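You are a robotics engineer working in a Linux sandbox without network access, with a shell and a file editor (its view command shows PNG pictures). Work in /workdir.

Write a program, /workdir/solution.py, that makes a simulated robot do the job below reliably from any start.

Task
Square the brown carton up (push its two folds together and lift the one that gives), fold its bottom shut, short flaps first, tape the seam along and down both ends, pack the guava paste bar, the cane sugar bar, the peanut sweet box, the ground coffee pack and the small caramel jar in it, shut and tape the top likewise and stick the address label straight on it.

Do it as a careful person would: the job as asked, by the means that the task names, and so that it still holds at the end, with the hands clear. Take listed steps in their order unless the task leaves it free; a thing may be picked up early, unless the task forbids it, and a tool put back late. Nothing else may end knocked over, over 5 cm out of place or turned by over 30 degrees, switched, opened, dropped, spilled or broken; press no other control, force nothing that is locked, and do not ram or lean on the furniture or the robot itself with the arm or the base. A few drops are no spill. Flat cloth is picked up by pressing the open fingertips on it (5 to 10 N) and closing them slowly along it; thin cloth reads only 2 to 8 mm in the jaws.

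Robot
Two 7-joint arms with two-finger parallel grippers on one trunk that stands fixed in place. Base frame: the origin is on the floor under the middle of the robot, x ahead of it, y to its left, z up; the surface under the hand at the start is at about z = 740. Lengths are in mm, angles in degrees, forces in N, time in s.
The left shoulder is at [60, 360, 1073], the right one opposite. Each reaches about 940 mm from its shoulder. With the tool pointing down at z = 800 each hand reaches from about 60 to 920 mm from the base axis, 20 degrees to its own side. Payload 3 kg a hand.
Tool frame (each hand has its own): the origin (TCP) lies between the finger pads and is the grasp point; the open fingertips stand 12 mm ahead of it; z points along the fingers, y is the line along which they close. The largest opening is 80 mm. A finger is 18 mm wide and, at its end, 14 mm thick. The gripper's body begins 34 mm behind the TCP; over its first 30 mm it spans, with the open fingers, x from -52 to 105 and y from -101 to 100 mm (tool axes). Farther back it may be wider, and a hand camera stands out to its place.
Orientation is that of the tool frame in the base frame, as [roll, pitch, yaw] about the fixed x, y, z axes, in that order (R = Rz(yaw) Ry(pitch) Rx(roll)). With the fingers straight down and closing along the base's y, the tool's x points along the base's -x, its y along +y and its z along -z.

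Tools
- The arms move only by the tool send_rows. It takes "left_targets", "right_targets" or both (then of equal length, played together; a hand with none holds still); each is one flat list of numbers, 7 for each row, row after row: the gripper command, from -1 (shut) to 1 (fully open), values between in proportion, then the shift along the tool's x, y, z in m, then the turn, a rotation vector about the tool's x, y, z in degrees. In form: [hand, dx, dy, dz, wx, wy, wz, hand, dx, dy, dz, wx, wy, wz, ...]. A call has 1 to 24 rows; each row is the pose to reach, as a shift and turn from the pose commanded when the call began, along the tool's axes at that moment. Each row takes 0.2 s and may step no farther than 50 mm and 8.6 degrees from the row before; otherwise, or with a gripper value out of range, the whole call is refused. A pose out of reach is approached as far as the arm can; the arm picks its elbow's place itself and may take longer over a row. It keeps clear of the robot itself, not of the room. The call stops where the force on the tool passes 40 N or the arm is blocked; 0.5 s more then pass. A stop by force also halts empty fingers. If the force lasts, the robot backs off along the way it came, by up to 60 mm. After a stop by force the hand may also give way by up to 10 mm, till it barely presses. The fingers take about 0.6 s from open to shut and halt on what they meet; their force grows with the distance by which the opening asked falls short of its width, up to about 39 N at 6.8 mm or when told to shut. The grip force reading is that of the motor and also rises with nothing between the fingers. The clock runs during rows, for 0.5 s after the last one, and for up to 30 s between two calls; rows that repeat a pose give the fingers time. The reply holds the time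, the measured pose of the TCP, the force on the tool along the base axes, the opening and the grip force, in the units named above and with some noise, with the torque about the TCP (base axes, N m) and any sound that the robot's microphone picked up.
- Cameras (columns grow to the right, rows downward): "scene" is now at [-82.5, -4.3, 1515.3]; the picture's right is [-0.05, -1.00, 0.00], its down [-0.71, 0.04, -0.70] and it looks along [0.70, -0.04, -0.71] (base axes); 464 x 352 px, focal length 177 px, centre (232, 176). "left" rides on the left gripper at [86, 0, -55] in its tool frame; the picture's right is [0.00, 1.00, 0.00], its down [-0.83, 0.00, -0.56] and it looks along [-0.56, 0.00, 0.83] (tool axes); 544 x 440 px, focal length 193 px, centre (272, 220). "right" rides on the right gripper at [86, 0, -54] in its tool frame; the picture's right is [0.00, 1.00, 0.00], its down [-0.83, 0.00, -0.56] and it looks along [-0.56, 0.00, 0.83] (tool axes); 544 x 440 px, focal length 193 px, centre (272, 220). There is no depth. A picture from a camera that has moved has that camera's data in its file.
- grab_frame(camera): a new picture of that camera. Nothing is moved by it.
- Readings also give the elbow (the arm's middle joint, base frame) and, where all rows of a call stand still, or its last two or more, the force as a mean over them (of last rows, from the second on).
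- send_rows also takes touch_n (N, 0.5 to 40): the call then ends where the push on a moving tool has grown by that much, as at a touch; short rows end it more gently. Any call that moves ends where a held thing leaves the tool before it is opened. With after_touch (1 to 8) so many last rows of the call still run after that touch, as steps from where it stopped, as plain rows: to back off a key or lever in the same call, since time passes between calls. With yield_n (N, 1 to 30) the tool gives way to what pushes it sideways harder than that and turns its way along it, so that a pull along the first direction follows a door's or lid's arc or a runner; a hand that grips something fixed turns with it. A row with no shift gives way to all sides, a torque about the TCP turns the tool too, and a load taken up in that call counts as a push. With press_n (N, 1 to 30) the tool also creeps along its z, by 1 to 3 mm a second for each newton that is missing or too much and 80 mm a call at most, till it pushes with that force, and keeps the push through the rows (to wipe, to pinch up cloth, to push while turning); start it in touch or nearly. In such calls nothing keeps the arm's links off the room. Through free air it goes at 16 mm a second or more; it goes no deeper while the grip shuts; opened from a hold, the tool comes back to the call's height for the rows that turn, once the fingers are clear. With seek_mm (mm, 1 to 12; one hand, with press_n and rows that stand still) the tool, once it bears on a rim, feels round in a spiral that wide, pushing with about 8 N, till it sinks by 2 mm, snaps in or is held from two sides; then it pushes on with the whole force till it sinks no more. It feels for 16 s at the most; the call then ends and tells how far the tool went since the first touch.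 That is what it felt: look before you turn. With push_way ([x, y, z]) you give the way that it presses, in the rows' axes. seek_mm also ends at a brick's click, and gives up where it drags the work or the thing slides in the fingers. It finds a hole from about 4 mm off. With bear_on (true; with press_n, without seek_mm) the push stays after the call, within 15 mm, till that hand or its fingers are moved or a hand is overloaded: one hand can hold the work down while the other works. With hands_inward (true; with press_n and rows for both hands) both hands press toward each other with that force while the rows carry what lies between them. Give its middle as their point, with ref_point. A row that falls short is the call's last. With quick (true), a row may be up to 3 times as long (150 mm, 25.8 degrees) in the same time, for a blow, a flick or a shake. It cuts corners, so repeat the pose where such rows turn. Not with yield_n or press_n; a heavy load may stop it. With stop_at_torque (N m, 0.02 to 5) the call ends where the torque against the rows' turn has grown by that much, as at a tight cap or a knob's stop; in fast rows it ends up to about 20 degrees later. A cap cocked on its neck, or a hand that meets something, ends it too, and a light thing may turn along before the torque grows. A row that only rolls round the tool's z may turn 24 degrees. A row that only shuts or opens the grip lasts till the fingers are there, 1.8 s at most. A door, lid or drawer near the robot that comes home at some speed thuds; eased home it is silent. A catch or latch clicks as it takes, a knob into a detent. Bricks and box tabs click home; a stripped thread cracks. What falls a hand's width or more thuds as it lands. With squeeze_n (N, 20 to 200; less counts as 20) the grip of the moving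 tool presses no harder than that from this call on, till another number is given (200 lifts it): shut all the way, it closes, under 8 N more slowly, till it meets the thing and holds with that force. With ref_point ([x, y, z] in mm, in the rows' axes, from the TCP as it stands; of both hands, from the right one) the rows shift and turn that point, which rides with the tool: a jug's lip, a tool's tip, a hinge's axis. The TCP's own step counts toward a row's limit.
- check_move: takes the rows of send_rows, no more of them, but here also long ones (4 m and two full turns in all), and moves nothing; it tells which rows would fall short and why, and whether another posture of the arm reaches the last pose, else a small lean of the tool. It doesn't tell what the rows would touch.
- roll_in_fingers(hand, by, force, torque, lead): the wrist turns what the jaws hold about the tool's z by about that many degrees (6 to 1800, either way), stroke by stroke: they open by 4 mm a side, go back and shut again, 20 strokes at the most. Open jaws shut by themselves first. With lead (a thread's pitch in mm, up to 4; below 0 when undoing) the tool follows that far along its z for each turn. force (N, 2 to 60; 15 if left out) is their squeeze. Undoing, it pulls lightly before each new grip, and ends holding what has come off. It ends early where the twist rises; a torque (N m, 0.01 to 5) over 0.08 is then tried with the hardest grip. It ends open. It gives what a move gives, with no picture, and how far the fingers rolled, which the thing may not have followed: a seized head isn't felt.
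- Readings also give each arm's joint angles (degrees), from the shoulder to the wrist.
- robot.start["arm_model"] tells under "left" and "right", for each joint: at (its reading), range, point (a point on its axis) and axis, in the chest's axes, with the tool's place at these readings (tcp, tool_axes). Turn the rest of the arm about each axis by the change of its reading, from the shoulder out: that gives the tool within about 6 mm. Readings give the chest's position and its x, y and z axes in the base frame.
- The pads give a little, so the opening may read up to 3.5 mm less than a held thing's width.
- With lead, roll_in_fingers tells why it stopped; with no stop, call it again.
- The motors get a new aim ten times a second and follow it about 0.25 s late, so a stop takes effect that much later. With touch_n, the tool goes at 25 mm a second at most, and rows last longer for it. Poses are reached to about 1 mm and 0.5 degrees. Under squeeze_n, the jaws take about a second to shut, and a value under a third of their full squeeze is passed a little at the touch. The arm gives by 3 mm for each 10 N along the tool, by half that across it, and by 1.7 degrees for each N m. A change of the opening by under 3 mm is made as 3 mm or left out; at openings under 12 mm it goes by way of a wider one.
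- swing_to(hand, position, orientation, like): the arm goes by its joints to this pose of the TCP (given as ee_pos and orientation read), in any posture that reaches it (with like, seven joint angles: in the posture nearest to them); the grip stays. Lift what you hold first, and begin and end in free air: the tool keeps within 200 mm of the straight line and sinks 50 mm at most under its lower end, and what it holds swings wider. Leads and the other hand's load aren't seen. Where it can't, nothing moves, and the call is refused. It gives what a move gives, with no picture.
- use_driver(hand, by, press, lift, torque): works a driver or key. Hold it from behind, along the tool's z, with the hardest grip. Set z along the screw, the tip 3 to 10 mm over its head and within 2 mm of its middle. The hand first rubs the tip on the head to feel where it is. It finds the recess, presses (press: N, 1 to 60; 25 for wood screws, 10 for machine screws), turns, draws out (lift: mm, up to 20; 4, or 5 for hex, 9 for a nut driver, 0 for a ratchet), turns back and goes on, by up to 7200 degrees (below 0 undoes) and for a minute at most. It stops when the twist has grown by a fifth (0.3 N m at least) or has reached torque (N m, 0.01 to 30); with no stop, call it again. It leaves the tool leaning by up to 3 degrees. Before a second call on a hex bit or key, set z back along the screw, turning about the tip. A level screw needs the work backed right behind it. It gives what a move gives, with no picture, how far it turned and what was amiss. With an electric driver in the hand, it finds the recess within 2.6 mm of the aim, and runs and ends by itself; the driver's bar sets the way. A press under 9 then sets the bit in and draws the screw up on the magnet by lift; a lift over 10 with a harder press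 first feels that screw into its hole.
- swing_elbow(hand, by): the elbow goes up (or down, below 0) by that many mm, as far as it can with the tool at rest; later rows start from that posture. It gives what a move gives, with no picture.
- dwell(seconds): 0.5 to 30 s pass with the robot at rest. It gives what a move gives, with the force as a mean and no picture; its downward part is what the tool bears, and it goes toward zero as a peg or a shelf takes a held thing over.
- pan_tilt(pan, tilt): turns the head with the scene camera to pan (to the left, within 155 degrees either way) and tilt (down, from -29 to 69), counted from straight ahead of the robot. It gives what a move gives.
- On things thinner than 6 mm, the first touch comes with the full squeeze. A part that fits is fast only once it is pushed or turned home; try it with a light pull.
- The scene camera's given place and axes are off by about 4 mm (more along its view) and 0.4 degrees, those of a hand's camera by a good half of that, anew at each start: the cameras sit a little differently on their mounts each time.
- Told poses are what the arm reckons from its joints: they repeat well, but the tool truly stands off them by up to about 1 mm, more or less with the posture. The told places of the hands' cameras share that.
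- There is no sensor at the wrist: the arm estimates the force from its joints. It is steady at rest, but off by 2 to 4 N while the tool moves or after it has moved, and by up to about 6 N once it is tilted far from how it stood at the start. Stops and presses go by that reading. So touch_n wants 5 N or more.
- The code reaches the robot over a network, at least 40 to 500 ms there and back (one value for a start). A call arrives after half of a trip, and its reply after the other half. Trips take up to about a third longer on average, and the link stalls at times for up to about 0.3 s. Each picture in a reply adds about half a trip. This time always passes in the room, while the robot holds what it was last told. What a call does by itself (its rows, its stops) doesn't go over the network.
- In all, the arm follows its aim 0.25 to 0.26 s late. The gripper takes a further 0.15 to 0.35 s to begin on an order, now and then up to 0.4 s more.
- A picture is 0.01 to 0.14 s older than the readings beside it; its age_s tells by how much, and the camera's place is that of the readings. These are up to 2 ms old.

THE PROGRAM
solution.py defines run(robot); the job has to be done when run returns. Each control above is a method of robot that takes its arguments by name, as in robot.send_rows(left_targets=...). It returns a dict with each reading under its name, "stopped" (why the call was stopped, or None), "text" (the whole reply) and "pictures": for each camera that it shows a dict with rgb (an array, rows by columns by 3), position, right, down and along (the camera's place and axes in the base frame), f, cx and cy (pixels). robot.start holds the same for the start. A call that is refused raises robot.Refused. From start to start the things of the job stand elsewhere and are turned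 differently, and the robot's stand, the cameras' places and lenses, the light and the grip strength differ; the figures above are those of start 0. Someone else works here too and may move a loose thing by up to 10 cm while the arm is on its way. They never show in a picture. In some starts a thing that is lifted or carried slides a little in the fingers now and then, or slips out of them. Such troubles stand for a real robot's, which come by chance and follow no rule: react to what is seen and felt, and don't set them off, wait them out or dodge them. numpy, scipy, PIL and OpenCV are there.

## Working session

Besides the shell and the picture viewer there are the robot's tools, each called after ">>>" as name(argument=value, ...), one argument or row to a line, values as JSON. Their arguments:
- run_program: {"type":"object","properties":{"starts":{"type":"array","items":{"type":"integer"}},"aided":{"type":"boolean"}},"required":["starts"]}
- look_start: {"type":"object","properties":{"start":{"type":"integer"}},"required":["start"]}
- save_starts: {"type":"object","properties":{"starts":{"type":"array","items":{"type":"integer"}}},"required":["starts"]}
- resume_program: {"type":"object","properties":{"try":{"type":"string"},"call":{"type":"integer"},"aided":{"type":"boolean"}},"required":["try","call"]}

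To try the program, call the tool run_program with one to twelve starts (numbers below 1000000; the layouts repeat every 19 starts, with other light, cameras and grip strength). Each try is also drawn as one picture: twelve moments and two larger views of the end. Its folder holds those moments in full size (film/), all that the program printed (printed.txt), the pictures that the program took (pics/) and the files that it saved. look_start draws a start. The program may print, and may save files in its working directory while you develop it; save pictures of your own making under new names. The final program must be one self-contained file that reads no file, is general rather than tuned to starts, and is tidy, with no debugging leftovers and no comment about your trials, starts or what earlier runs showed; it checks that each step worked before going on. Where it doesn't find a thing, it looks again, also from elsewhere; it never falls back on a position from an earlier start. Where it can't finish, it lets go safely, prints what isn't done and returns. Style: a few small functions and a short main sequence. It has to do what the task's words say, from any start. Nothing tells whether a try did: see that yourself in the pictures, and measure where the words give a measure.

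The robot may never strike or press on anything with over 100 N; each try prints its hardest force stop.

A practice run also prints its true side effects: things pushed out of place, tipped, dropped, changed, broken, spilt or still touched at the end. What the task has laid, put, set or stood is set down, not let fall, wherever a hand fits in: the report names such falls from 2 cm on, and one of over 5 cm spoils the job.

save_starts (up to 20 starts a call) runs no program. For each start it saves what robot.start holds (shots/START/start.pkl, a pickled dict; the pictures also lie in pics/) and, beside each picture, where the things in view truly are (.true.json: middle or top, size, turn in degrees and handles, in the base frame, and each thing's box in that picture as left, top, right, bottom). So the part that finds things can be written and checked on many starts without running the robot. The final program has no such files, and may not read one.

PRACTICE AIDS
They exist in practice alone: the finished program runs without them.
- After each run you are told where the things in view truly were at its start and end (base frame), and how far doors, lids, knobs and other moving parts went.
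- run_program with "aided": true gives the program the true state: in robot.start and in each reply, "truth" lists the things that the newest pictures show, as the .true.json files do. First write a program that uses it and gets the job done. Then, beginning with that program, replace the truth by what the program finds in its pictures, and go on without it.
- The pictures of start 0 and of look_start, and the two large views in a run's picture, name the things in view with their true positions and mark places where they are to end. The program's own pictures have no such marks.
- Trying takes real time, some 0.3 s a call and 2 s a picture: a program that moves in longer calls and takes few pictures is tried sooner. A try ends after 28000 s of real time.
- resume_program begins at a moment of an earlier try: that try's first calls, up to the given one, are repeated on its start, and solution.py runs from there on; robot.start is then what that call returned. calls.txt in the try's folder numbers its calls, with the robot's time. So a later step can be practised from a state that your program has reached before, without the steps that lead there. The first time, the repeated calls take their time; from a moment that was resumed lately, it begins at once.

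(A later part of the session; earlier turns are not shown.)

```bash
cd /workdir/dev; cat p/b_shapes.py p/c_see.py
```

```text
# ---------------------------------------------------------------- shapes

Block = namedtuple("Block", "middle half axes")
CORNERS = np.array(list(product((-1, 1), repeat=3)), float)


def block(middle, size, axes=np.eye(3)):
    return Block(vec(*middle), vec(*size) / 2, axes)


def drum(middle, diameter, height):
    return [block(middle, (diameter, 0.27 * diameter, height), turn(Z, a)) for a in range(0, 180, 30)]


def placed(blocks, origin, axes):
    return [Block(origin + axes @ b.middle, b.half, axes @ b.axes) for b in blocks]


def corners(b):
    return b.middle + (CORNERS * b.half) @ b.axes.T


def skin(b, spacing=12):
    """Points spread over a block's faces."""
    grid = np.array(list(product(*(steps(-h, h, spacing) for h in b.half))))
    return b.middle + grid[np.isclose(abs(grid), b.half).any(1)] @ b.axes.T


def gap(points, blocks):
    """The least distance from points to blocks, below 0 where they enter one."""
    beyond = [abs((points - b.middle) @ b.axes) - b.half for b in blocks]
    return min(((np.linalg.norm(np.maximum(d, 0), axis=1) + np.minimum(d.max(1), 0)).min() for d in beyond),
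               default=np.inf)


HAND = np.vstack([skin(b) for b in (
    block((0, 0, -72), (56, 200, 76)), block((-37, 0, -63), (30, 30, 43)),
    block((88, 0, -63), (33, 20, 43)), *drum((0, 0, -220), 96, 220)[::2])])
TABLE_TOP = block((870, 0, TABLE - 50), (700, 1600, 100))
FINGER = skin(block((0, 0, -11), (18, 14, 46)), 8)


def room(way, blocks):
    """How far a hand keeps from blocks at these way points."""
    return min((gap(np.vstack([HAND, FINGER + (opening / 2 + 7) * Y, FINGER - (opening / 2 + 7) * Y]) @ R.T + p, blocks)
                for p, R, opening in way), default=np.inf)


def nearest_first(wanted, low, high, step=5):
    return sorted(steps(low, high, step), key=lambda value: abs(value - wanted))


Form = namedtuple("Form", "coloured solid", defaults=[()])


@dataclass(frozen=True)
class Thing:
    """A rigid thing on the table. Its form is given about a point of the table's top."""
    x: float
    y: float
    yaw: float
    form: Form

    def at(self, along, across, height):
        return vec(self.x, self.y, TABLE) + turn(Z, self.yaw) @ (along, across, height)

    def blocks(self):
        """The parts that show its colour."""
        return placed(self.form.coloured, self.at(0, 0, 0), turn(Z, self.yaw))

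    def body(self):
        return placed(self.form.solid, self.at(0, 0, 0), turn(Z, self.yaw))

    def distance(self, other):
        return np.hypot(self.x - other.x, self.y - other.y)


END, SIDE, WALL, FLAP, CARD = 122.0, 86.5, 101.0, 85.0, 4.0
RIMS = {"lying": TABLE, "bottom up": TABLE + FLAP + WALL + 1, "upright": TABLE + WALL + 2}


@dataclass(frozen=True)
class Carton:
    """The carton. Standing, u runs along its seam and w to the left of that; lying, u runs through it.

    corner is the angle between its walls. near and far (short), left and right (long) are the
    angles of the upper flaps: 0 straight up, 90 shut, below 0 spread outward.
    """
    x: float
    y: float
    yaw: float
    stance: str
    corner: float = 90.0
    near: float = 0.0
    far: float = 0.0
    left: float = 0.0
    right: float = 0.0

    @property
    def u(self):
        return heading(self.yaw)

    @property
    def w(self):
        return heading(self.yaw + 90)

    @property
    def across(self):
        """From the middle to the left wall's middle."""
        return SIDE * heading(self.yaw + self.corner)

    def at(self, u, w, z):
        """A point by its place from the middle of the rim (lying: of the table under the carton)."""
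        return vec(self.x, self.y, RIMS[self.stance] + z) + u * self.u + w * self.w

    def blocks(self):
        across = heading(self.corner)
        depth = WALL + (0 if self.stance == "upright" else FLAP)
        parts = [block((0, 0, 2 - depth), (2 * END, 2 * SIDE, CARD))] if self.stance == "upright" else []
        for foot, along, half, sunk, angle in (
                (-END * X, across, SIDE, CARD, self.near), (END * X, -across, SIDE, CARD, self.far),
                (SIDE * across, X, END, 0, self.left), (-SIDE * across, -X, END, 0, self.right)):
            wall = frame(Z, along)
            flap = turn(along, angle) @ wall
            parts += [block(foot - depth / 2 * Z, (2 * half, CARD, depth), wall),
                      block(foot - sunk * Z + FLAP / 2 * flap[:, 2], (2 * half - 6, CARD, FLAP), flap)]
        if self.stance == "lying":
            return placed(parts, self.at(-WALL / 2, 0, 4 + SIDE * across[1]), frame(-self.u, -self.w))
        return placed(parts, self.at(0, 0, 0), turn(Z, self.yaw))


def bar(length, width, height):
    return [block((0, 0, height / 2), (length, width, height))]


GUN, LABEL = "tape gun", "address label"
COFFEE, PEANUT, GUAVA = "ground coffee pack", "peanut sweet box", "guava paste bar"
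CANE, JAR = "cane sugar bar", "small caramel jar"
GOODS = {COFFEE: (95, 52, 38), PEANUT: (90, 45, 34), GUAVA: (95, 48, 32), CANE: (85, 50, 28), JAR: (52, 52, 60)}
HANDLE = block((4, 0, 29), (124, 22, 28))
PAPER = block((0, 0, 75), (114, 76, 0.4))
GUN_BODY = [HANDLE, *drum((129.5, 29.5, 29), 108, 58), block((155, -15, 29), (180, 54, 58))]
GUN_ON_PLATE = Form([HANDLE, *drum((129.5, 29.5, 56), 76, 4)], GUN_BODY)
GUN_UPSET = Form([block((-3, 0, 25), (106, 20, 24)), block((130, -52, 52), (46, 16, 4))],
                 placed(GUN_BODY, 58 * Z, turn(X, 180)))
GUN_ON_EDGE = Form(*(placed(part, vec(0, 28, 8), turn(Y, -6) @ turn(X, 78)) for part in GUN_ON_PLATE))
FORMS = {**{name: [Form(bar(*GOODS[name]), bar(*GOODS[name]))] for name in (COFFEE, PEANUT, GUAVA)},
         CANE: [Form([block((0, 0, 26), (85, 50, 4))], bar(*GOODS[CANE]))],
         JAR: [Form(drum((0, 0, 56), 50, 8), drum((0, 0, 30), 52, 60))],
         GUN: [GUN_ON_PLATE, GUN_UPSET, GUN_ON_EDGE],
         LABEL: [Form([PAPER], [PAPER, block((26, 0, 37.5), (118, 120, 75))])]}
# ---------------------------------------------------------------- seeing

def above(value, level, width):
    return np.clip((value - level) / width, -1, 1)


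def both(*tests):
    return np.min(tests, axis=0)


def surround(image):
    """The median over a wide patch about each pixel."""
    return cv2.medianBlur(np.uint8(np.clip(40 * image + 20.5, 0, 255)), 151) / 40 - 0.5


def is_yellow(red, yellow, light):
    """Gloss and overexposure make it paler and greener."""
    return both(above(yellow - red, 0.3, 0.12), above(red + 0.3 * (yellow + light), -0.12, 0.06),
                above(yellow + 0.3 * light, 0.27, 0.1))


COLOURS = {
    "card": lambda red, yellow, light: both(above(yellow - 0.22 * red, 0.08, 0.03), above(red, -0.06, 0.05)),
    GUN: lambda red, yellow, light: both(above(red, 0.55, 0.15), above(-yellow, -0.3, 0.1)),
    LABEL: lambda red, yellow, light: both(above(light, 0.3, 0.2), above(-yellow, -0.1, 0.05)),
    GUAVA: lambda red, yellow, light: both(above(red - 0.6 * surround(red), 0.3, 0.15), above(-yellow, -0.25, 0.1)),
    CANE: lambda red, yellow, light: both(above(light, 0.28, 0.15), above(red - yellow, -0.34, 0.08), above(-red, -0.2, 0.08)),
    COFFEE: lambda red, yellow, light: both(above(-red, 0.16, 0.08), above(yellow, -0.02, 0.05), above(-light, -0.3, 0.1)),
    PEANUT: is_yellow,
    JAR: is_yellow,
}


class View:
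    """A hand camera's picture as redness, yellowness and lightness, counted from those of the table."""

    def __init__(self, picture):
        self.picture = picture
        rgb = cv2.GaussianBlur(np.float32(picture["rgb"]), (0, 0), 0.6)
        r, g, b = np.log(rgb[:int(picture["cy"] + 0.25 * picture["f"])] + 4).transpose(2, 0, 1)
        self.tints = np.dstack([r - g, g - b, (r + g + b) / 3])
        for far, side in ((880, 540), (1220, 720)):
            table = self.sample(self.tints, plane(TABLE, 10, far, side), np.nan).reshape(-1, 3)
            table = table[np.isfinite(table[:, 0])]
            if len(table) > 400:
                break
        dull = table[:, 0] + table[:, 1]
        self.tints[..., :2] -= np.median(table[dull <= np.percentile(dull, 40), :2], axis=0)
        self.tints[..., 2] -= surround(self.tints[..., 2])

    def project(self, points):
        """Columns and rows, whole numbers being the pixels' middles."""
        p = self.picture
        right, low, depth = ((points - p["position"]) @ vec(*p[axis]) for axis in ("right", "down", "along"))
        scale = p["f"] / np.maximum(depth, 1)
        return np.stack([p["cx"] - 0.5 + right * scale, p["cy"] - 0.5 + low * scale], -1)

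    def shows(self, colour, blocks):
        """Whether each of them has some of the colour, and none is cut off by the picture's lower edge."""
        found = self.evidence(colour)
        return all(self.project(corners(b))[:, 1].max() < len(found) and self.sample(found, skin(b, 8)[None]).max() > 0
                   for b in blocks)

    def covered(self, colour, thing):
        """How many more pixels within a thing's outline have the colour than have not."""
        found = self.evidence(colour)
        return np.sum(found * outline(found.shape, [self.project(corners(b)) for b in thing.blocks()]))

    def sample(self, image, points, outside=0.0):
        return cv2.remap(image, np.float32(self.project(points)), None, cv2.INTER_LINEAR, borderValue=(outside,) * 3)

    def evidence(self, colour):
        """From -1 to 1 for each pixel: how well it has that colour, print and creases aside."""
        found = np.float32(COLOURS[colour](*self.tints.transpose(2, 0, 1)))
        found = cv2.morphologyEx(found, cv2.MORPH_CLOSE, np.ones((3, 3) if colour == "card" else (7, 7)))
        inside = binary_erosion(binary_fill_holes(found > 0))
        return np.where(inside, np.float32(1), found)


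def plane(height, spacing, far, side=720):
    """A grid over the table from its near edge on, at a height."""
    x, y = np.meshgrid(np.arange(520, far, spacing), np.arange(-side, side, spacing), indexing="ij")
    return np.dstack([x, y, np.full(x.shape, height)])


def outline(shape, polygons):
    mask = np.zeros(shape, np.uint8)
    for points in polygons:
        cv2.fillConvexPoly(mask, cv2.convexHull(np.int32(np.clip(points, -1e4, 1e4) * 16)), 1, shift=4)
    return mask


Cover = namedtuple("Cover", "score area thing")


def fit(views, colour, *guesses, **strides):
    """Adjust the named fields of a thing until its outline covers its colour in all views.

    Of several guesses the first counts, unless a later one comes out clearly better.
    Gives the thing and the share of its outline that has the colour.
    """
    maps = [cv2.resize(view.evidence(colour), None, fx=2, fy=2) for view in views]

    def cover(thing):
        points = np.array([corners(b) for b in thing.blocks()])
        masks = [outline(image.shape, 2 * view.project(points) + 0.5) for view, image in zip(views, maps)]
        areas = [cv2.countNonZero(mask) for mask in masks]
        return Cover(sum(cv2.mean(image, mask)[0] * area for image, mask, area in zip(maps, masks, areas)),
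                     sum(areas), thing)

    def climb(thing, scales):
        best = cover(thing)
        for scale in scales:
            for _ in range(12):
                before = best
                for (name, stride), sign in product(strides.items(), (scale, -scale)):
                    moved = replace(best.thing, **{name: getattr(best.thing, name) + sign * stride})
                    best = max(best, cover(moved), key=lambda result: result.score)
                if best is before:
                    break
        return best

    rough = [climb(guess, (1, 1 / 2, 1 / 4)) for guess in guesses]
    best = max(rough, key=lambda result: result.score + 0.015 * result.area * (result is rough[0]))
    best = climb(best.thing, (1 / 8, 1 / 16, 1 / 32))
    return best.thing, (1 + best.score / max(best.area, 1)) / 2


def search(view, colour, form, yaws, hidden=(), far=970.0, spacing=4):
    """Slide a form over the table at these yaws: where it fits its colour best, and how well."""
    shape = form.coloured
    grid = plane(TABLE + max(corners(b)[:, 2].max() for b in shape), spacing, far)
    found = np.maximum(view.evidence(colour), 0)
    found[outline(found.shape, [view.project(corners(b)) for b in hidden]) > 0] = 0
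    found = view.sample(found, grid)
    reach = int(max(np.linalg.norm(corners(b)[:, :2], axis=1).max() for b in shape) / spacing) + 5
    best = (-np.inf, None)
    for yaw in yaws:
        inner = outline((2 * reach + 1,) * 2, [corners(b)[:, 1::-1] / spacing + reach
                                               for b in placed(shape, np.zeros(3), turn(Z, yaw))])
        ring = cv2.dilate(inner, np.ones((7, 7))) - inner
        score = cv2.filter2D(found, -1, inner / inner.sum() - 1.3 * ring / ring.sum(), borderType=cv2.BORDER_CONSTANT)
        if score.max() > best[0]:
            best = (score.max(), Thing(*grid.reshape(-1, 3)[score.argmax(), :2], yaw, form))
    return best[1], best[0]


def left_edge(view):
    """How far to the left the table's own colour goes."""
    strip = plane(TABLE, 8, 900)
    tints = np.median(view.sample(view.tints, strip, 1.0), axis=0)
    other = (abs(tints) @ (1, 1, 0.4) > 0.22) & (strip[0, :, 1] > 400)
    return strip[0, other, 1].min(initial=720)
```

```bash
cd /workdir/dev; cat p/d_bench.py p/i_pack.py p/k_main.py
```

```text
# ---------------------------------------------------------------- finding things

# Where to look from (y toward the hand's own side), and how far to tilt the hand.
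LOOKOUTS = ((620, 330, 1100, 0), (700, 480, 1060, 0), (800, 260, 1100, 12), (560, 100, 1200, 0))


def fit_thing(view, name, guess):
    return fit([view], name, guess, x=8, y=8, yaw=0 if name == JAR else 6)


def spot(view, name, hidden):
    """The thing as it lies in a view, in the form that accounts for most of its colour, or None."""
    def best(form):
        found, tried = [(1.15, None)], []
        while len(found) < 4 and found[-1][0] < 1.45:
            guess, score = search(view, name, form, yaws, hidden + tried, view.picture["position"][0] + 440)
            thing, share = fit_thing(view, name, guess)
            likely = score > 0.35 and share > 0.65 and view.shows(name, thing.blocks())
            found.append((likely * (score + share), thing))
            tried += guess.blocks()
        return max(found, key=lambda result: result[0])[1]

    yaws = {JAR: [0], LABEL: range(-60, 61, 10), GUN: range(-180, 180, 10)}.get(name, range(-90, 90, 10))
    return max(filter(None, map(best, FORMS[name])), key=partial(view.covered, name), default=None)


def lifted(way, height=960):
    """A way point above a grasp, high enough to clear the flaps and near enough to be reached."""
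    (x, y, z), R, *_ = way
    return vec(min(x, 800), y, max(z, height)), R


def grasp_ways(way):
    """From high above to the grasp, and up again."""
    p, R, _ = way
    return [(p - 130 * R[:, 2] + 90 * Z, R), (p - 130 * R[:, 2], R), (p, R), (p + 40 * Z, R), lifted(way)]


def arm_room(hand, way, obstacles):
    """How far the hand, on its way in to a grasp, and the bulge on the forearm's left side keep from obstacles."""
    p, R, opening = way
    ahead = unit((p - SHOULDERS[hand]) * (1, 1, 0))
    bulge = p - 207 * R[:, 2] - 88 * ahead + 80 * np.cross(Z, ahead)
    return min(room([(p - back * R[:, 2], R, opening) for back in (0, 60, 130)], obstacles),
               gap(bulge[None], obstacles) - 55)


class Bench(Arms):
    """The arms, with what their cameras have found on the table."""

    def __init__(self, robot):
        super().__init__(robot)
        self.things, self.carton, self.gun_place, self.taken = {}, None, None, None

    def view(self, hand):
        return View(self.robot.grab_frame(camera=hand)["pictures"][hand])

    def lookouts(self, *hands):
        """Views of the table from one place after another."""
        for x, y, z, tilt in LOOKOUTS:
            for hand in hands:
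                place = vec(x, SIDES[hand] * max(y, 200 * (len(hands) - 1)), z)
                if np.linalg.norm(self.aim[hand][0] - place) > 5:
                    self.swing(hand, place, down(-X, -tilt))
            yield [self.view(hand) for hand in hands]

    def obstacles(self, *but):
        return [b for name, thing in self.things.items() if name not in but for b in thing.body()]

    def find(self, *names):
        """Look for things that lie on one side of the table."""
        missing = list(names)
        for (view,) in self.lookouts("left" if names[0] in GOODS else "right"):
            for name in list(missing):
                thing = spot(view, name, self.carton.blocks() + self.obstacles(*missing))
                if thing:
                    self.things[name] = thing
                    missing.remove(name)
            if not missing:
                return
        raise Failed("not to be seen: " + ", ".join(missing))

    def around(self, name):
        return self.obstacles(name) + self.carton.blocks()

    def grasp_room(self, hand, way, obstacles, ease=2.0):
        """The room that the arm has at a grasp, or its joints (at ease mm a degree) where that is less."""
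        free = arm_room(hand, way, [*obstacles, TABLE_TOP])
        if free < -10:
            return free - 50
        margin = self.linkage[hand].posture(grasp_ways(way))[1] - 5
        return min(free, 2 * margin, ease * margin)

    def approach(self, hand, name, grasp, like=None):
        """Hover before a thing, seeing that it still lies there. Gives the way point that grasps it."""
        for _ in range(4):
            before = self.things[name]
            way = grasp(before)
            high, hover, *_ = grasp_ways(way)
            self.swing(hand, *high, like or self.linkage[hand].posture(grasp_ways(way))[0])
            self.move(**{hand: (*hover, way[2])})
            self.things[name], share = fit_thing(self.view(hand), name, before)
            if share < 0.72:
                self.shift(hand, 90 * Z)
                self.find(name)
            elif before.distance(self.things[name]) < 12:
                return grasp(self.things[name])
        raise Failed(f"the {name} does not stay in its place")

    def take(self, hand, way, width, leeway=4):
        """Move in, shut the fingers and see that something of that width is between them."""
        p, R, opening = way
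        self.move(**{hand: (p - 40 * R[:, 2], R, opening)})
        require(not self.move(**{hand: way}, step=5, touch_n=14), "something is in the way of the fingers")
        self.grip(hand, 0)
        if abs(self.width(hand) + 1 - width) > leeway:
            self.grip(hand, opening)
            raise Failed("the fingers have missed")
        self.taken, self.fallen = way, False

    def find_flat_carton(self):
        for views in self.lookouts(*SIDES):
            guess = max((search(view, "card", Form(bar(272, 412, 12)), range(-30, 31, 10)) for view in views),
                        key=lambda result: result[1])[0]
            self.carton, share = fit(views, "card", Carton(guess.x, guess.y, guess.yaw, "lying", 2), x=16, y=16, yaw=6)
            if share > 0.9:
                return self.carton
        raise Failed("the carton is not to be seen")

    def measure_carton(self, turns=(), **expected):
        """Look at the carton from both sides, allowing that it has turned or that a flap has stayed behind."""
        before, pose = self.carton, dict(x=12, y=12, yaw=6, corner=8)
        bends = {} if before.stance == "lying" else dict(near=16, far=16, left=16, right=16)
        for height in (1190, 1250):
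            for hand, side in SIDES.items():
                self.swing(hand, vec(600, before.y + 220 * side, height), down(side * Y, -22))
            views = [self.view(hand) for hand in SIDES]
            guess = fit(views, "card", replace(before, **expected), **pose)[0] if expected else before
            turned = [replace(guess, yaw=guess.yaw + angle) for angle in turns]
            stayed = [replace(guess, **{flap: getattr(before, flap)}) for flap in expected
                      if expected[flap] * getattr(before, flap) < -100]
            seen, share = fit(views, "card", guess, *turned, *stayed, **pose, **bends)
            if share > 0.88:
                self.carton = seen
                return seen
        raise Failed("the carton does not look as it should")


# ---------------------------------------------------------------- packing

# The flattest bars lie at the ends, where the short flaps dip in as they are folded.
Slot = namedtuple("Slot", "u w z pitches roll facing")
SLOTS = {GUAVA: Slot(64, -14, -52, (10,), -28, 1), CANE: Slot(-64, -14, -54, (10,), 28, 1),
         PEANUT: Slot(0, 27, -66, (31,), 0, 1), COFFEE: Slot(0, 27, -28, (26, 18, 38), 0, 1),
         JAR: Slot(0, -51, -41, (31,), 0, -1)}
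Style = namedtuple("Style", "twist pitch roll by_its_end", defaults=(0, False))
ANY_STYLE = [Style(twist + half, pitch, roll, by_its_end)
             for roll, by_its_end in ((0, False), (0, True), (10, False), (-10, False), (20, False), (-20, False))
             for twist in (0, 15, -15, 30, -30) for pitch in (26, 10, 38) for half in (0, 180)]


def goods_grasp(name, thing, style):
    (length, width, height), (twist, pitch, roll, by_its_end) = GOODS[name], style
    along = by_its_end * np.sign(cs(twist)[0]) * (18 - length / 2)
    opening = min(80, width + (28 if twist % 180 and name != JAR else 20))
    return thing.at(along, 0, height - (pitch > 12) * 4), down(heading(thing.yaw + twist), pitch, roll), opening


def best_grasp(bench, name, thing, styles):
    """The style in which to take a thing, and the room that this leaves."""
    def clearance(style):
        return bench.grasp_room("left", goods_grasp(name, thing, style), bench.around(name), ease=0.3)

    style = roomiest(styles, clearance, 4)
    return style, clearance(style)


def packing_styles(name):
    return [Style(twist, pitch) for pitch in SLOTS[name].pitches
            for twist in range(0, 360, 20 if name == JAR else 180)]


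def lift_goods(bench, name, style):
    way = bench.approach("left", name, lambda thing: goods_grasp(name, thing, style))
    bench.take("left", way, GOODS[name][1], 4 + abs(style.roll) / 2)
    bench.shift("left", 40 * Z, step=12)


def set_down(bench, name, p):
    bench.move(left=(p + 60 * Z,))
    bench.lower("left", p)
    require(bench.pose("left")[0][2] < p[2] + 10, "something is under it")
    bench.grip("left", GOODS[name][1] + 10)
    bench.shift("left", 200 * Z)


def work_clearance(bench):
    """A function that tells how far blocks keep from where the carton is going to be worked on."""
    area = skin(block((610, work_spot(bench)["y"] + 140, TABLE), (280, 200, 10)), 20)
    if bench.carton.stance != "lying":
        return partial(gap, area)
    flat = flat_spot(bench.obstacles(*GOODS))
    return lambda blocks: min(gap(area, blocks), flat_clearance(flat, blocks) - 9)


def bring_into_the_open(bench, name, neighbours_too=True):
    """Take a thing in whatever way it can be taken, and put it where the hand has room."""
    thing, from_work = bench.things[name], work_clearance(bench)
    style, _ = best_grasp(bench, name, thing, ANY_STYLE)
    others = [other for other in GOODS if other != name and other in bench.things]
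    if others and neighbours_too and room([goods_grasp(name, thing, style)], bench.obstacles(name)) < 0:
        bring_into_the_open(bench, min(others, key=lambda other: thing.distance(bench.things[other])), False)
        style, _ = best_grasp(bench, name, thing, ANY_STYLE)
    level = style._replace(twist=0, roll=0)

    def clearance(spot):
        body, = replace(spot, form=Form(bar(*GOODS[name]))).blocks()
        free = min(gap(skin(body), bench.obstacles(name)) - 15, from_work([body]) - 10)
        if free < 0:
            return free - 50
        return min(free, *(bench.grasp_room("left", goods_grasp(name, spot, way), bench.around(name), ease=1)
                           for way in (level, packing_styles(name)[0])))

    edge = left_edge(*next(bench.lookouts("left")))
    spots = [replace(thing, x=x, y=y, yaw=yaw)
             for x, y, yaw in product(range(600, 790, 30), np.arange(250, edge - 85, 30), (0, 90))]
    spot = roomiest(sorted(spots, key=thing.distance), clearance, 12)
    lift_goods(bench, name, style)
    p, R, _ = goods_grasp(name, spot, level)
    bench.shift("left", 50 * Z)
    bench.carry("left", p + 90 * Z, R)
    set_down(bench, name, p)
    bench.find(name)


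def make_room(bench):
    from_work = work_clearance(bench)
    for name in sorted(GOODS, key=lambda name: -bench.things[name].y):
        if from_work(bench.things[name].body()) < 0:
            bring_into_the_open(bench, name)


def pack(bench, name):
    carton, slot = bench.measure_carton(), SLOTS[name]
    bench.find(name)
    if best_grasp(bench, name, bench.things[name], packing_styles(name))[1] < 1:
        bring_into_the_open(bench, name)
    style, _ = best_grasp(bench, name, bench.things[name], packing_styles(name))
    lift_goods(bench, name, style)
    p, R = carton.at(slot.u, slot.w, slot.z), down(slot.facing * carton.w, style.pitch, slot.facing * slot.roll)
    bench.move(left=lifted(bench.aim["left"]))
    bench.swing("left", vec(640, carton.y + 280, 1000), down(Y, style.pitch))
    bench.move(left=(vec(*p[:2], 990), R))
    set_down(bench, name, p)
    del bench.things[name]
# ---------------------------------------------------------------- the job

def survey(bench):
    bench.park()
    bench.find_flat_carton()
    bench.find(GUN, LABEL)
    bench.find(*GOODS)


def let_go(bench):
    """Put what a hand still holds back where it was taken, and bring both hands up and away."""
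    for hand in ("right", "left"):
        p, R = bench.pose(hand)
        bench.aim[hand] = (p, R, bench.aim[hand][2])
        holds = bench.aim[hand][2] == 0 and bench.width(hand) > 15
        if not holds:
            bench.grip(hand, max(bench.aim[hand][2], 30))
        with suppress(Failed):
            bench.shift(hand, 40 * Z, step=6)
        bench.withdraw(hand)
        if holds:
            p, R, opening = bench.taken
            bench.carry(hand, *lifted(bench.taken, 1080))
            bench.move(**{hand: (p + 30 * Z,)})
            bench.lower(hand, p)
            bench.grip(hand, opening)
            bench.shift(hand, 230 * Z)
        bench.park(hand)


def attempt(bench, title, step):
    """Do a step, and after trouble look at the carton afresh and do it again. True once it is done."""
    for tries in range(8):
        try:
            if tries:
                let_go(bench)
                if bench.carton and bench.carton.stance != "lying":
                    bench.measure_carton(turns=(-25, 25, -50, 50))
            step(bench)
            return True
        except (Failed, bench.robot.Refused) as trouble:
            print(f"Trouble at '{title}': {trouble}")
    return False


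STEPS = [("find the things", survey), ("make room", make_room),
         ("square the carton up", square_up), ("stand it bottom up", stand_up),
         ("spread the long bottom flaps", spread_long_flaps), ("fold the short bottom flaps", shut_short_flaps),
         ("fold the long bottom flaps", shut_long_flaps), ("tape the bottom", tape_shut),
         ("turn the carton over", turn_over), ("set it straight", move_to_work_spot),
         ("spread the long top flaps", spread_long_flaps), ("spread the short top flaps", spread_short_flaps),
         *((f"pack the {name}", partial(pack, name=name)) for name in SLOTS),
         ("fold the short top flaps", shut_short_flaps), ("fold the long top flaps", shut_long_flaps),
         ("tape the top", tape_shut), ("lay the label on it", place_label), ("press the label on", press_label_on),
         ("put the gun back", return_gun), ("clear the hands", Bench.park)]


def run(robot):
    bench = Bench(robot)
    for number, (title, step) in enumerate(STEPS):
        if not attempt(bench, title, step):
            print("Not done: " + "; ".join(title for title, _ in STEPS[number:-1]))
            attempt(bench, "let go", let_go)
            return
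```

```bash
cd /workdir/dev; cat t59.py; cat bld.py; cat p/e_square.py
```

```text
from ld import *
import pickle
S=pickle.load(open('/workdir/shots/0/start.pkl','rb'))
class Rb: start=S
B=Bench(Rb()); L=B.linkage['left']
B.carton=Carton(626,-25,-45,'upright',90,-50,-50,-50,-50)
th=Thing(919,267,-87,FORMS[PEANUT][0]); B.things={PEANUT:th}
st,cl=best_grasp(B,PEANUT,th,ANY_STYLE); print(st,cl)
way=goods_grasp(PEANUT,th,st); print(way[0])
def q(p,R):
    a,_=L.posture(grasp_ways((p,R,0))[:2]); return L.reach(a,p,R)
def wr(p,R):
    # shoulder to wrist distance
    d=p-100*R[:,2]-107*R[:,2]-SHOULDERS['left']; ax=d@R[:,2]; return np.hypot(ax,np.linalg.norm(d-ax*R[:,2])-88)
print(q(*way[:2]),wr(*way[:2])); print(q(vec(914,271,777),way[1]),wr(vec(914,271,777),way[1]))
R=down(heading(-12),38); print(q(vec(938,336,813),R),wr(vec(938,336,813),R))
R=down(heading(-12),26); print(q(vec(938,336,813),R),wr(vec(938,336,813),R))
res=[]
for tw,half,pitch,roll,end in product((0,15,-15,30,-30,38,-38),(0,180),(10,26,38,46),(0,10,-10,20,-20,26,-26),(False,True)):
    s=Style(tw+half,pitch,roll,end); w=goods_grasp(PEANUT,th,s); r=room([w],[TABLE_TOP])
    if r>0 and wr(*w[:2])<725: res.append((round(wr(*w[:2])),round(r,1),s))
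for r in sorted(res)[:14]: print(r, round(L.posture(grasp_ways(goods_grasp(PEANUT,th,r[2])))[1]))
#!/usr/bin/env python3
# bld.py            -> final program;  bld.py dev [last] [run first]  -> with logging, steps first..last
import os,sys,glob,pickle,py_compile
src=''.join(open(f).read().rstrip('\n')+'\n\n\n' for f in sorted(glob.glob('/workdir/dev/p/*.py'))).rstrip('\n')+'\n'
a=sys.argv[1:]
if a:
    last=int(a[1]) if len(a)>1 else 99; first=0; state=None
    if len(a)>2:
        first=int(a[3].split("_")[0]); d=(glob.glob('/workdir/runs/'+a[2].replace('_start','_').replace('_','_start')) if '_' in a[2] else glob.glob(f'/workdir/runs/{a[2]}_*'))[0]; state=pickle.load(open(f"{d}/state{a[3]}.pkl","rb")); print('resume',d.split('/')[-1],'call',state[0])
    S=pickle.load(open('/workdir/shots/0/start.pkl','rb')); M={k:S[k] for k in ('arm_model','chest position')}
    src+=f'\nTRACE={os.environ.get("TRACE","").split()!r}\nMODEL={M!r}\nFIRST,LAST,STATE={first},{last+1},{state!r}\n'+open('/workdir/dev/dbg.py').read()
open('/workdir/solution.py','w').write(src); py_compile.compile('/workdir/solution.py',doraise=True); print('built',src.count('\n'),'lines')
# ---------------------------------------------------------------- squaring the carton

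def astride(carton, fold, corner):
    """The right hand over the lying tube's upper right edge: one finger on its side, one above its top.

    fold tells how far to the left of the carton's middle the fold on the table lies.
    """
    (c, s), lean = cs(corner), np.interp(corner, (40, 60), (-0.04, 0.12))
    R = frame(lean * carton.w - 0.36 * carton.u - Z, -heading(carton.yaw + 40))
    lower = 80 * R[2, 1]
    tip = carton.at(15, fold - 242 - 170 * c + lower * min(c / s, lean), max(4 + 170 * s - lower, 4))
    return tip - R @ (-9, -40, 12), R, 80


def at_folds(carton, corner, apart=0):
    """Both hands' fingers against the lying carton's folds while it opens to that corner angle.

    A steep wall meets the left hand's body instead of its fingers. The hand draws back
    for that at first; once the wall is too steep to wedge it, the carton slides instead.
    """
    def overhang(angle):
        return max(9, 54 - 55 / np.tan(np.radians(angle)))

    left = 120 + 85 * cs(carton.corner)[0] + overhang(np.clip(corner + 3, carton.corner, max(68, carton.corner)))
    fold = left - overhang(corner) + 5 * (corner > carton.corner)
    return dict(left=(carton.at(0, left + apart, 13.5), down(carton.w), 50),
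                right=astride(carton, fold - apart, corner))


def above_by(ways, height):
    return {hand: raised(way, height) for hand, way in ways.items()}


def in_turn(*ways):
    """Way points for both hands, one after another, as a list for each hand."""
    return {hand: [way[hand] for way in ways] for hand in ways[0]}


def flat_clearance(carton, obstacles):
    """How far the flat carton, and the hands that open it, keep from obstacles."""
    sheet = block(carton.at(0, 0, 6), (WALL + 2 * FLAP, 2 * (END + SIDE), 12))
    hands = [*at_folds(carton, 2, 12).values(), at_folds(carton, 92, 12)["left"]]
    return min(room(hands, obstacles), gap(skin(sheet, 20), obstacles))


def flat_spot(obstacles):
    options = [Carton(586, y, 0, "lying", 2) for y in nearest_first(-90, -130, 130)]
    return roomiest(options, lambda option: flat_clearance(option, obstacles), 12)


def slide_flat(bench):
    """Slide the flat carton under the fingertips to its spot."""
    def fingertips(carton):
        return {hand: (carton.at(-30, 120 * side, 22.5 - 0.75 * side), down(-carton.u), 60)
                for hand, side in SIDES.items()}

    goal = flat_spot(bench.obstacles())
    for _ in range(4):
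        carton = bench.find_flat_carton()
        if np.hypot(carton.x - goal.x, carton.y - goal.y) < 8 and abs(carton.yaw) < 3:
            return
        bench.move(**in_turn(above_by(fingertips(carton), 140), above_by(fingertips(carton), 12)))
        bench.move(**fingertips(carton), step=4)
        bench.move(**fingertips(goal), step=15, swivel=2)
        bench.move(**above_by(fingertips(goal), 150))
    raise Failed("the flat carton does not follow the fingers")


def open_out(bench):
    """Push the folds together and lift the one that gives until the side walls stand upright."""
    carton, corner = bench.carton, bench.carton.corner
    start = at_folds(carton, corner, 12)
    for hand, (p, R, _) in start.items():
        bench.swing(hand, p + 160 * Z, R)
    bench.move(**above_by(start, 30))
    bench.move(**start, step=8)
    bench.move(**at_folds(carton, corner), step=4)
    if corner < 25:
        bench.press("right", np.interp(corner, (10, 25), (27, 18)), carton.w)
    for higher, force in ((5, 27), (9, 27), (16, 27), (25, 25), (34, 20)):
        if higher > corner + 1:
            rise = 170 * (cs(higher)[1] - cs(corner)[1])
            bench.rub("right", rise * Z, force, carton.w, step=rise / 6)
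            corner = higher
    miss = bench.aim["right"][0] - at_folds(carton, corner + 0.1)["right"][0]

    def on_arc(angle):
        ways = at_folds(carton, angle)
        p, R, opening = ways["right"]
        return dict(ways, right=(p + miss * np.interp(angle, (72, 92), (1, 0)), R, opening))

    bench.move(**in_turn(*(on_arc(angle) for angle in (*steps(2, 70, 2.6), *steps(71.3, 92, 1.3)) if angle > corner + 1)))
    bench.press("right", 18, -Z, bear_on=True)
    require(bench.pose("right")[0][2] > TABLE + 168, "the carton has not opened")


def overbend(bench):
    """Bend the upright tube past square as far as it goes, since the creases spring back."""
    carton = bench.carton
    upright = bench.pose("right")[0]
    fold = (upright - astride(carton, 0, 90)[0]) @ carton.w
    bench.shift("left", 16 * carton.w + 16 * Z, step=6)
    bench.move(left=[raised(bench.aim["left"], 200), (carton.at(0, fold + 200, 300),)])
    for first, last, force in ((90, 110, 17), (110, 132, 12)):
        arc = np.array([astride(carton, fold, corner)[0] for corner in steps(first, last, 2)])
        bench.move(right=[(p,) for p in bench.aim["right"][0] + arc[1:] - arc[0]], **bench.pushing("right", force, -Z))
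    bench.press("right", 20, -Z, rows=10)
    there = bench.pose("right")[0]
    bent = 90 + np.degrees(np.arccos(min(1, 1 + (there - upright)[2] / 170)))
    fold = (there - astride(carton, 0, bent)[0]) @ carton.w
    bench.move(right=[raised(astride(carton, fold, corner), 6) for corner in steps(bent, 66, 4)])
    bench.shift("right", 160 * Z)
    bench.carton = replace(carton, y=carton.at(0, fold - 145, 0)[1], corner=72)


def square_up(bench):
    if bench.carton.corner > 2:
        bench.measure_carton()
    if bench.carton.corner < 8:
        slide_flat(bench)
    bench.carton = replace(bench.carton, corner=max(bench.carton.corner, 2.5))
    open_out(bench)
    overbend(bench)
    require(bench.measure_carton().corner > 55, "the carton has sprung back")


def work_spot(bench):
    """The standing carton, turned so that both arms get at its ends and placed clear of the gun."""
    y = max(-25, gun_stand(bench, bench.obstacles(GUN)).at(GRIP, 0, 0)[1] + 262)
    return dict(x=626, y=y, yaw=np.interp(y, (-30, 70), (-45, -39)))


def stand_up(bench):
    """Take the lying tube by its upper bottom flap and stand it with that end up."""
    carton = bench.carton
    goal = Carton(**work_spot(bench), stance="bottom up", corner=carton.corner)
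    p, R = carton.at(-121, -SIDE * cs(carton.corner)[0], 175), frame(carton.u, -carton.w)
    bench.park("left")
    bench.move(right=[(p + 170 * Z, down(-carton.u), 40), (p - 36 * carton.u + 120 * Z, R),
                      (p - 36 * carton.u,), (p,)])
    bench.grip("right", 0)
    require(bench.width("right") > 1.2, "the flap is not between the fingers")
    bench.shift("right", 170 * Z, step=25)
    hanging = goal.at(0, 0, 158) - goal.across
    bench.move(right=[(hanging + 60 * Y, down(-Y)), (hanging, down(-goal.u))])
    bench.move(right=(goal.at(0, 0, FLAP - 10) - goal.across,), step=10)
    bench.grip("right", 28)
    bench.shift("right", 120 * Z)
    bench.carton = goal
    bench.measure_carton()
```

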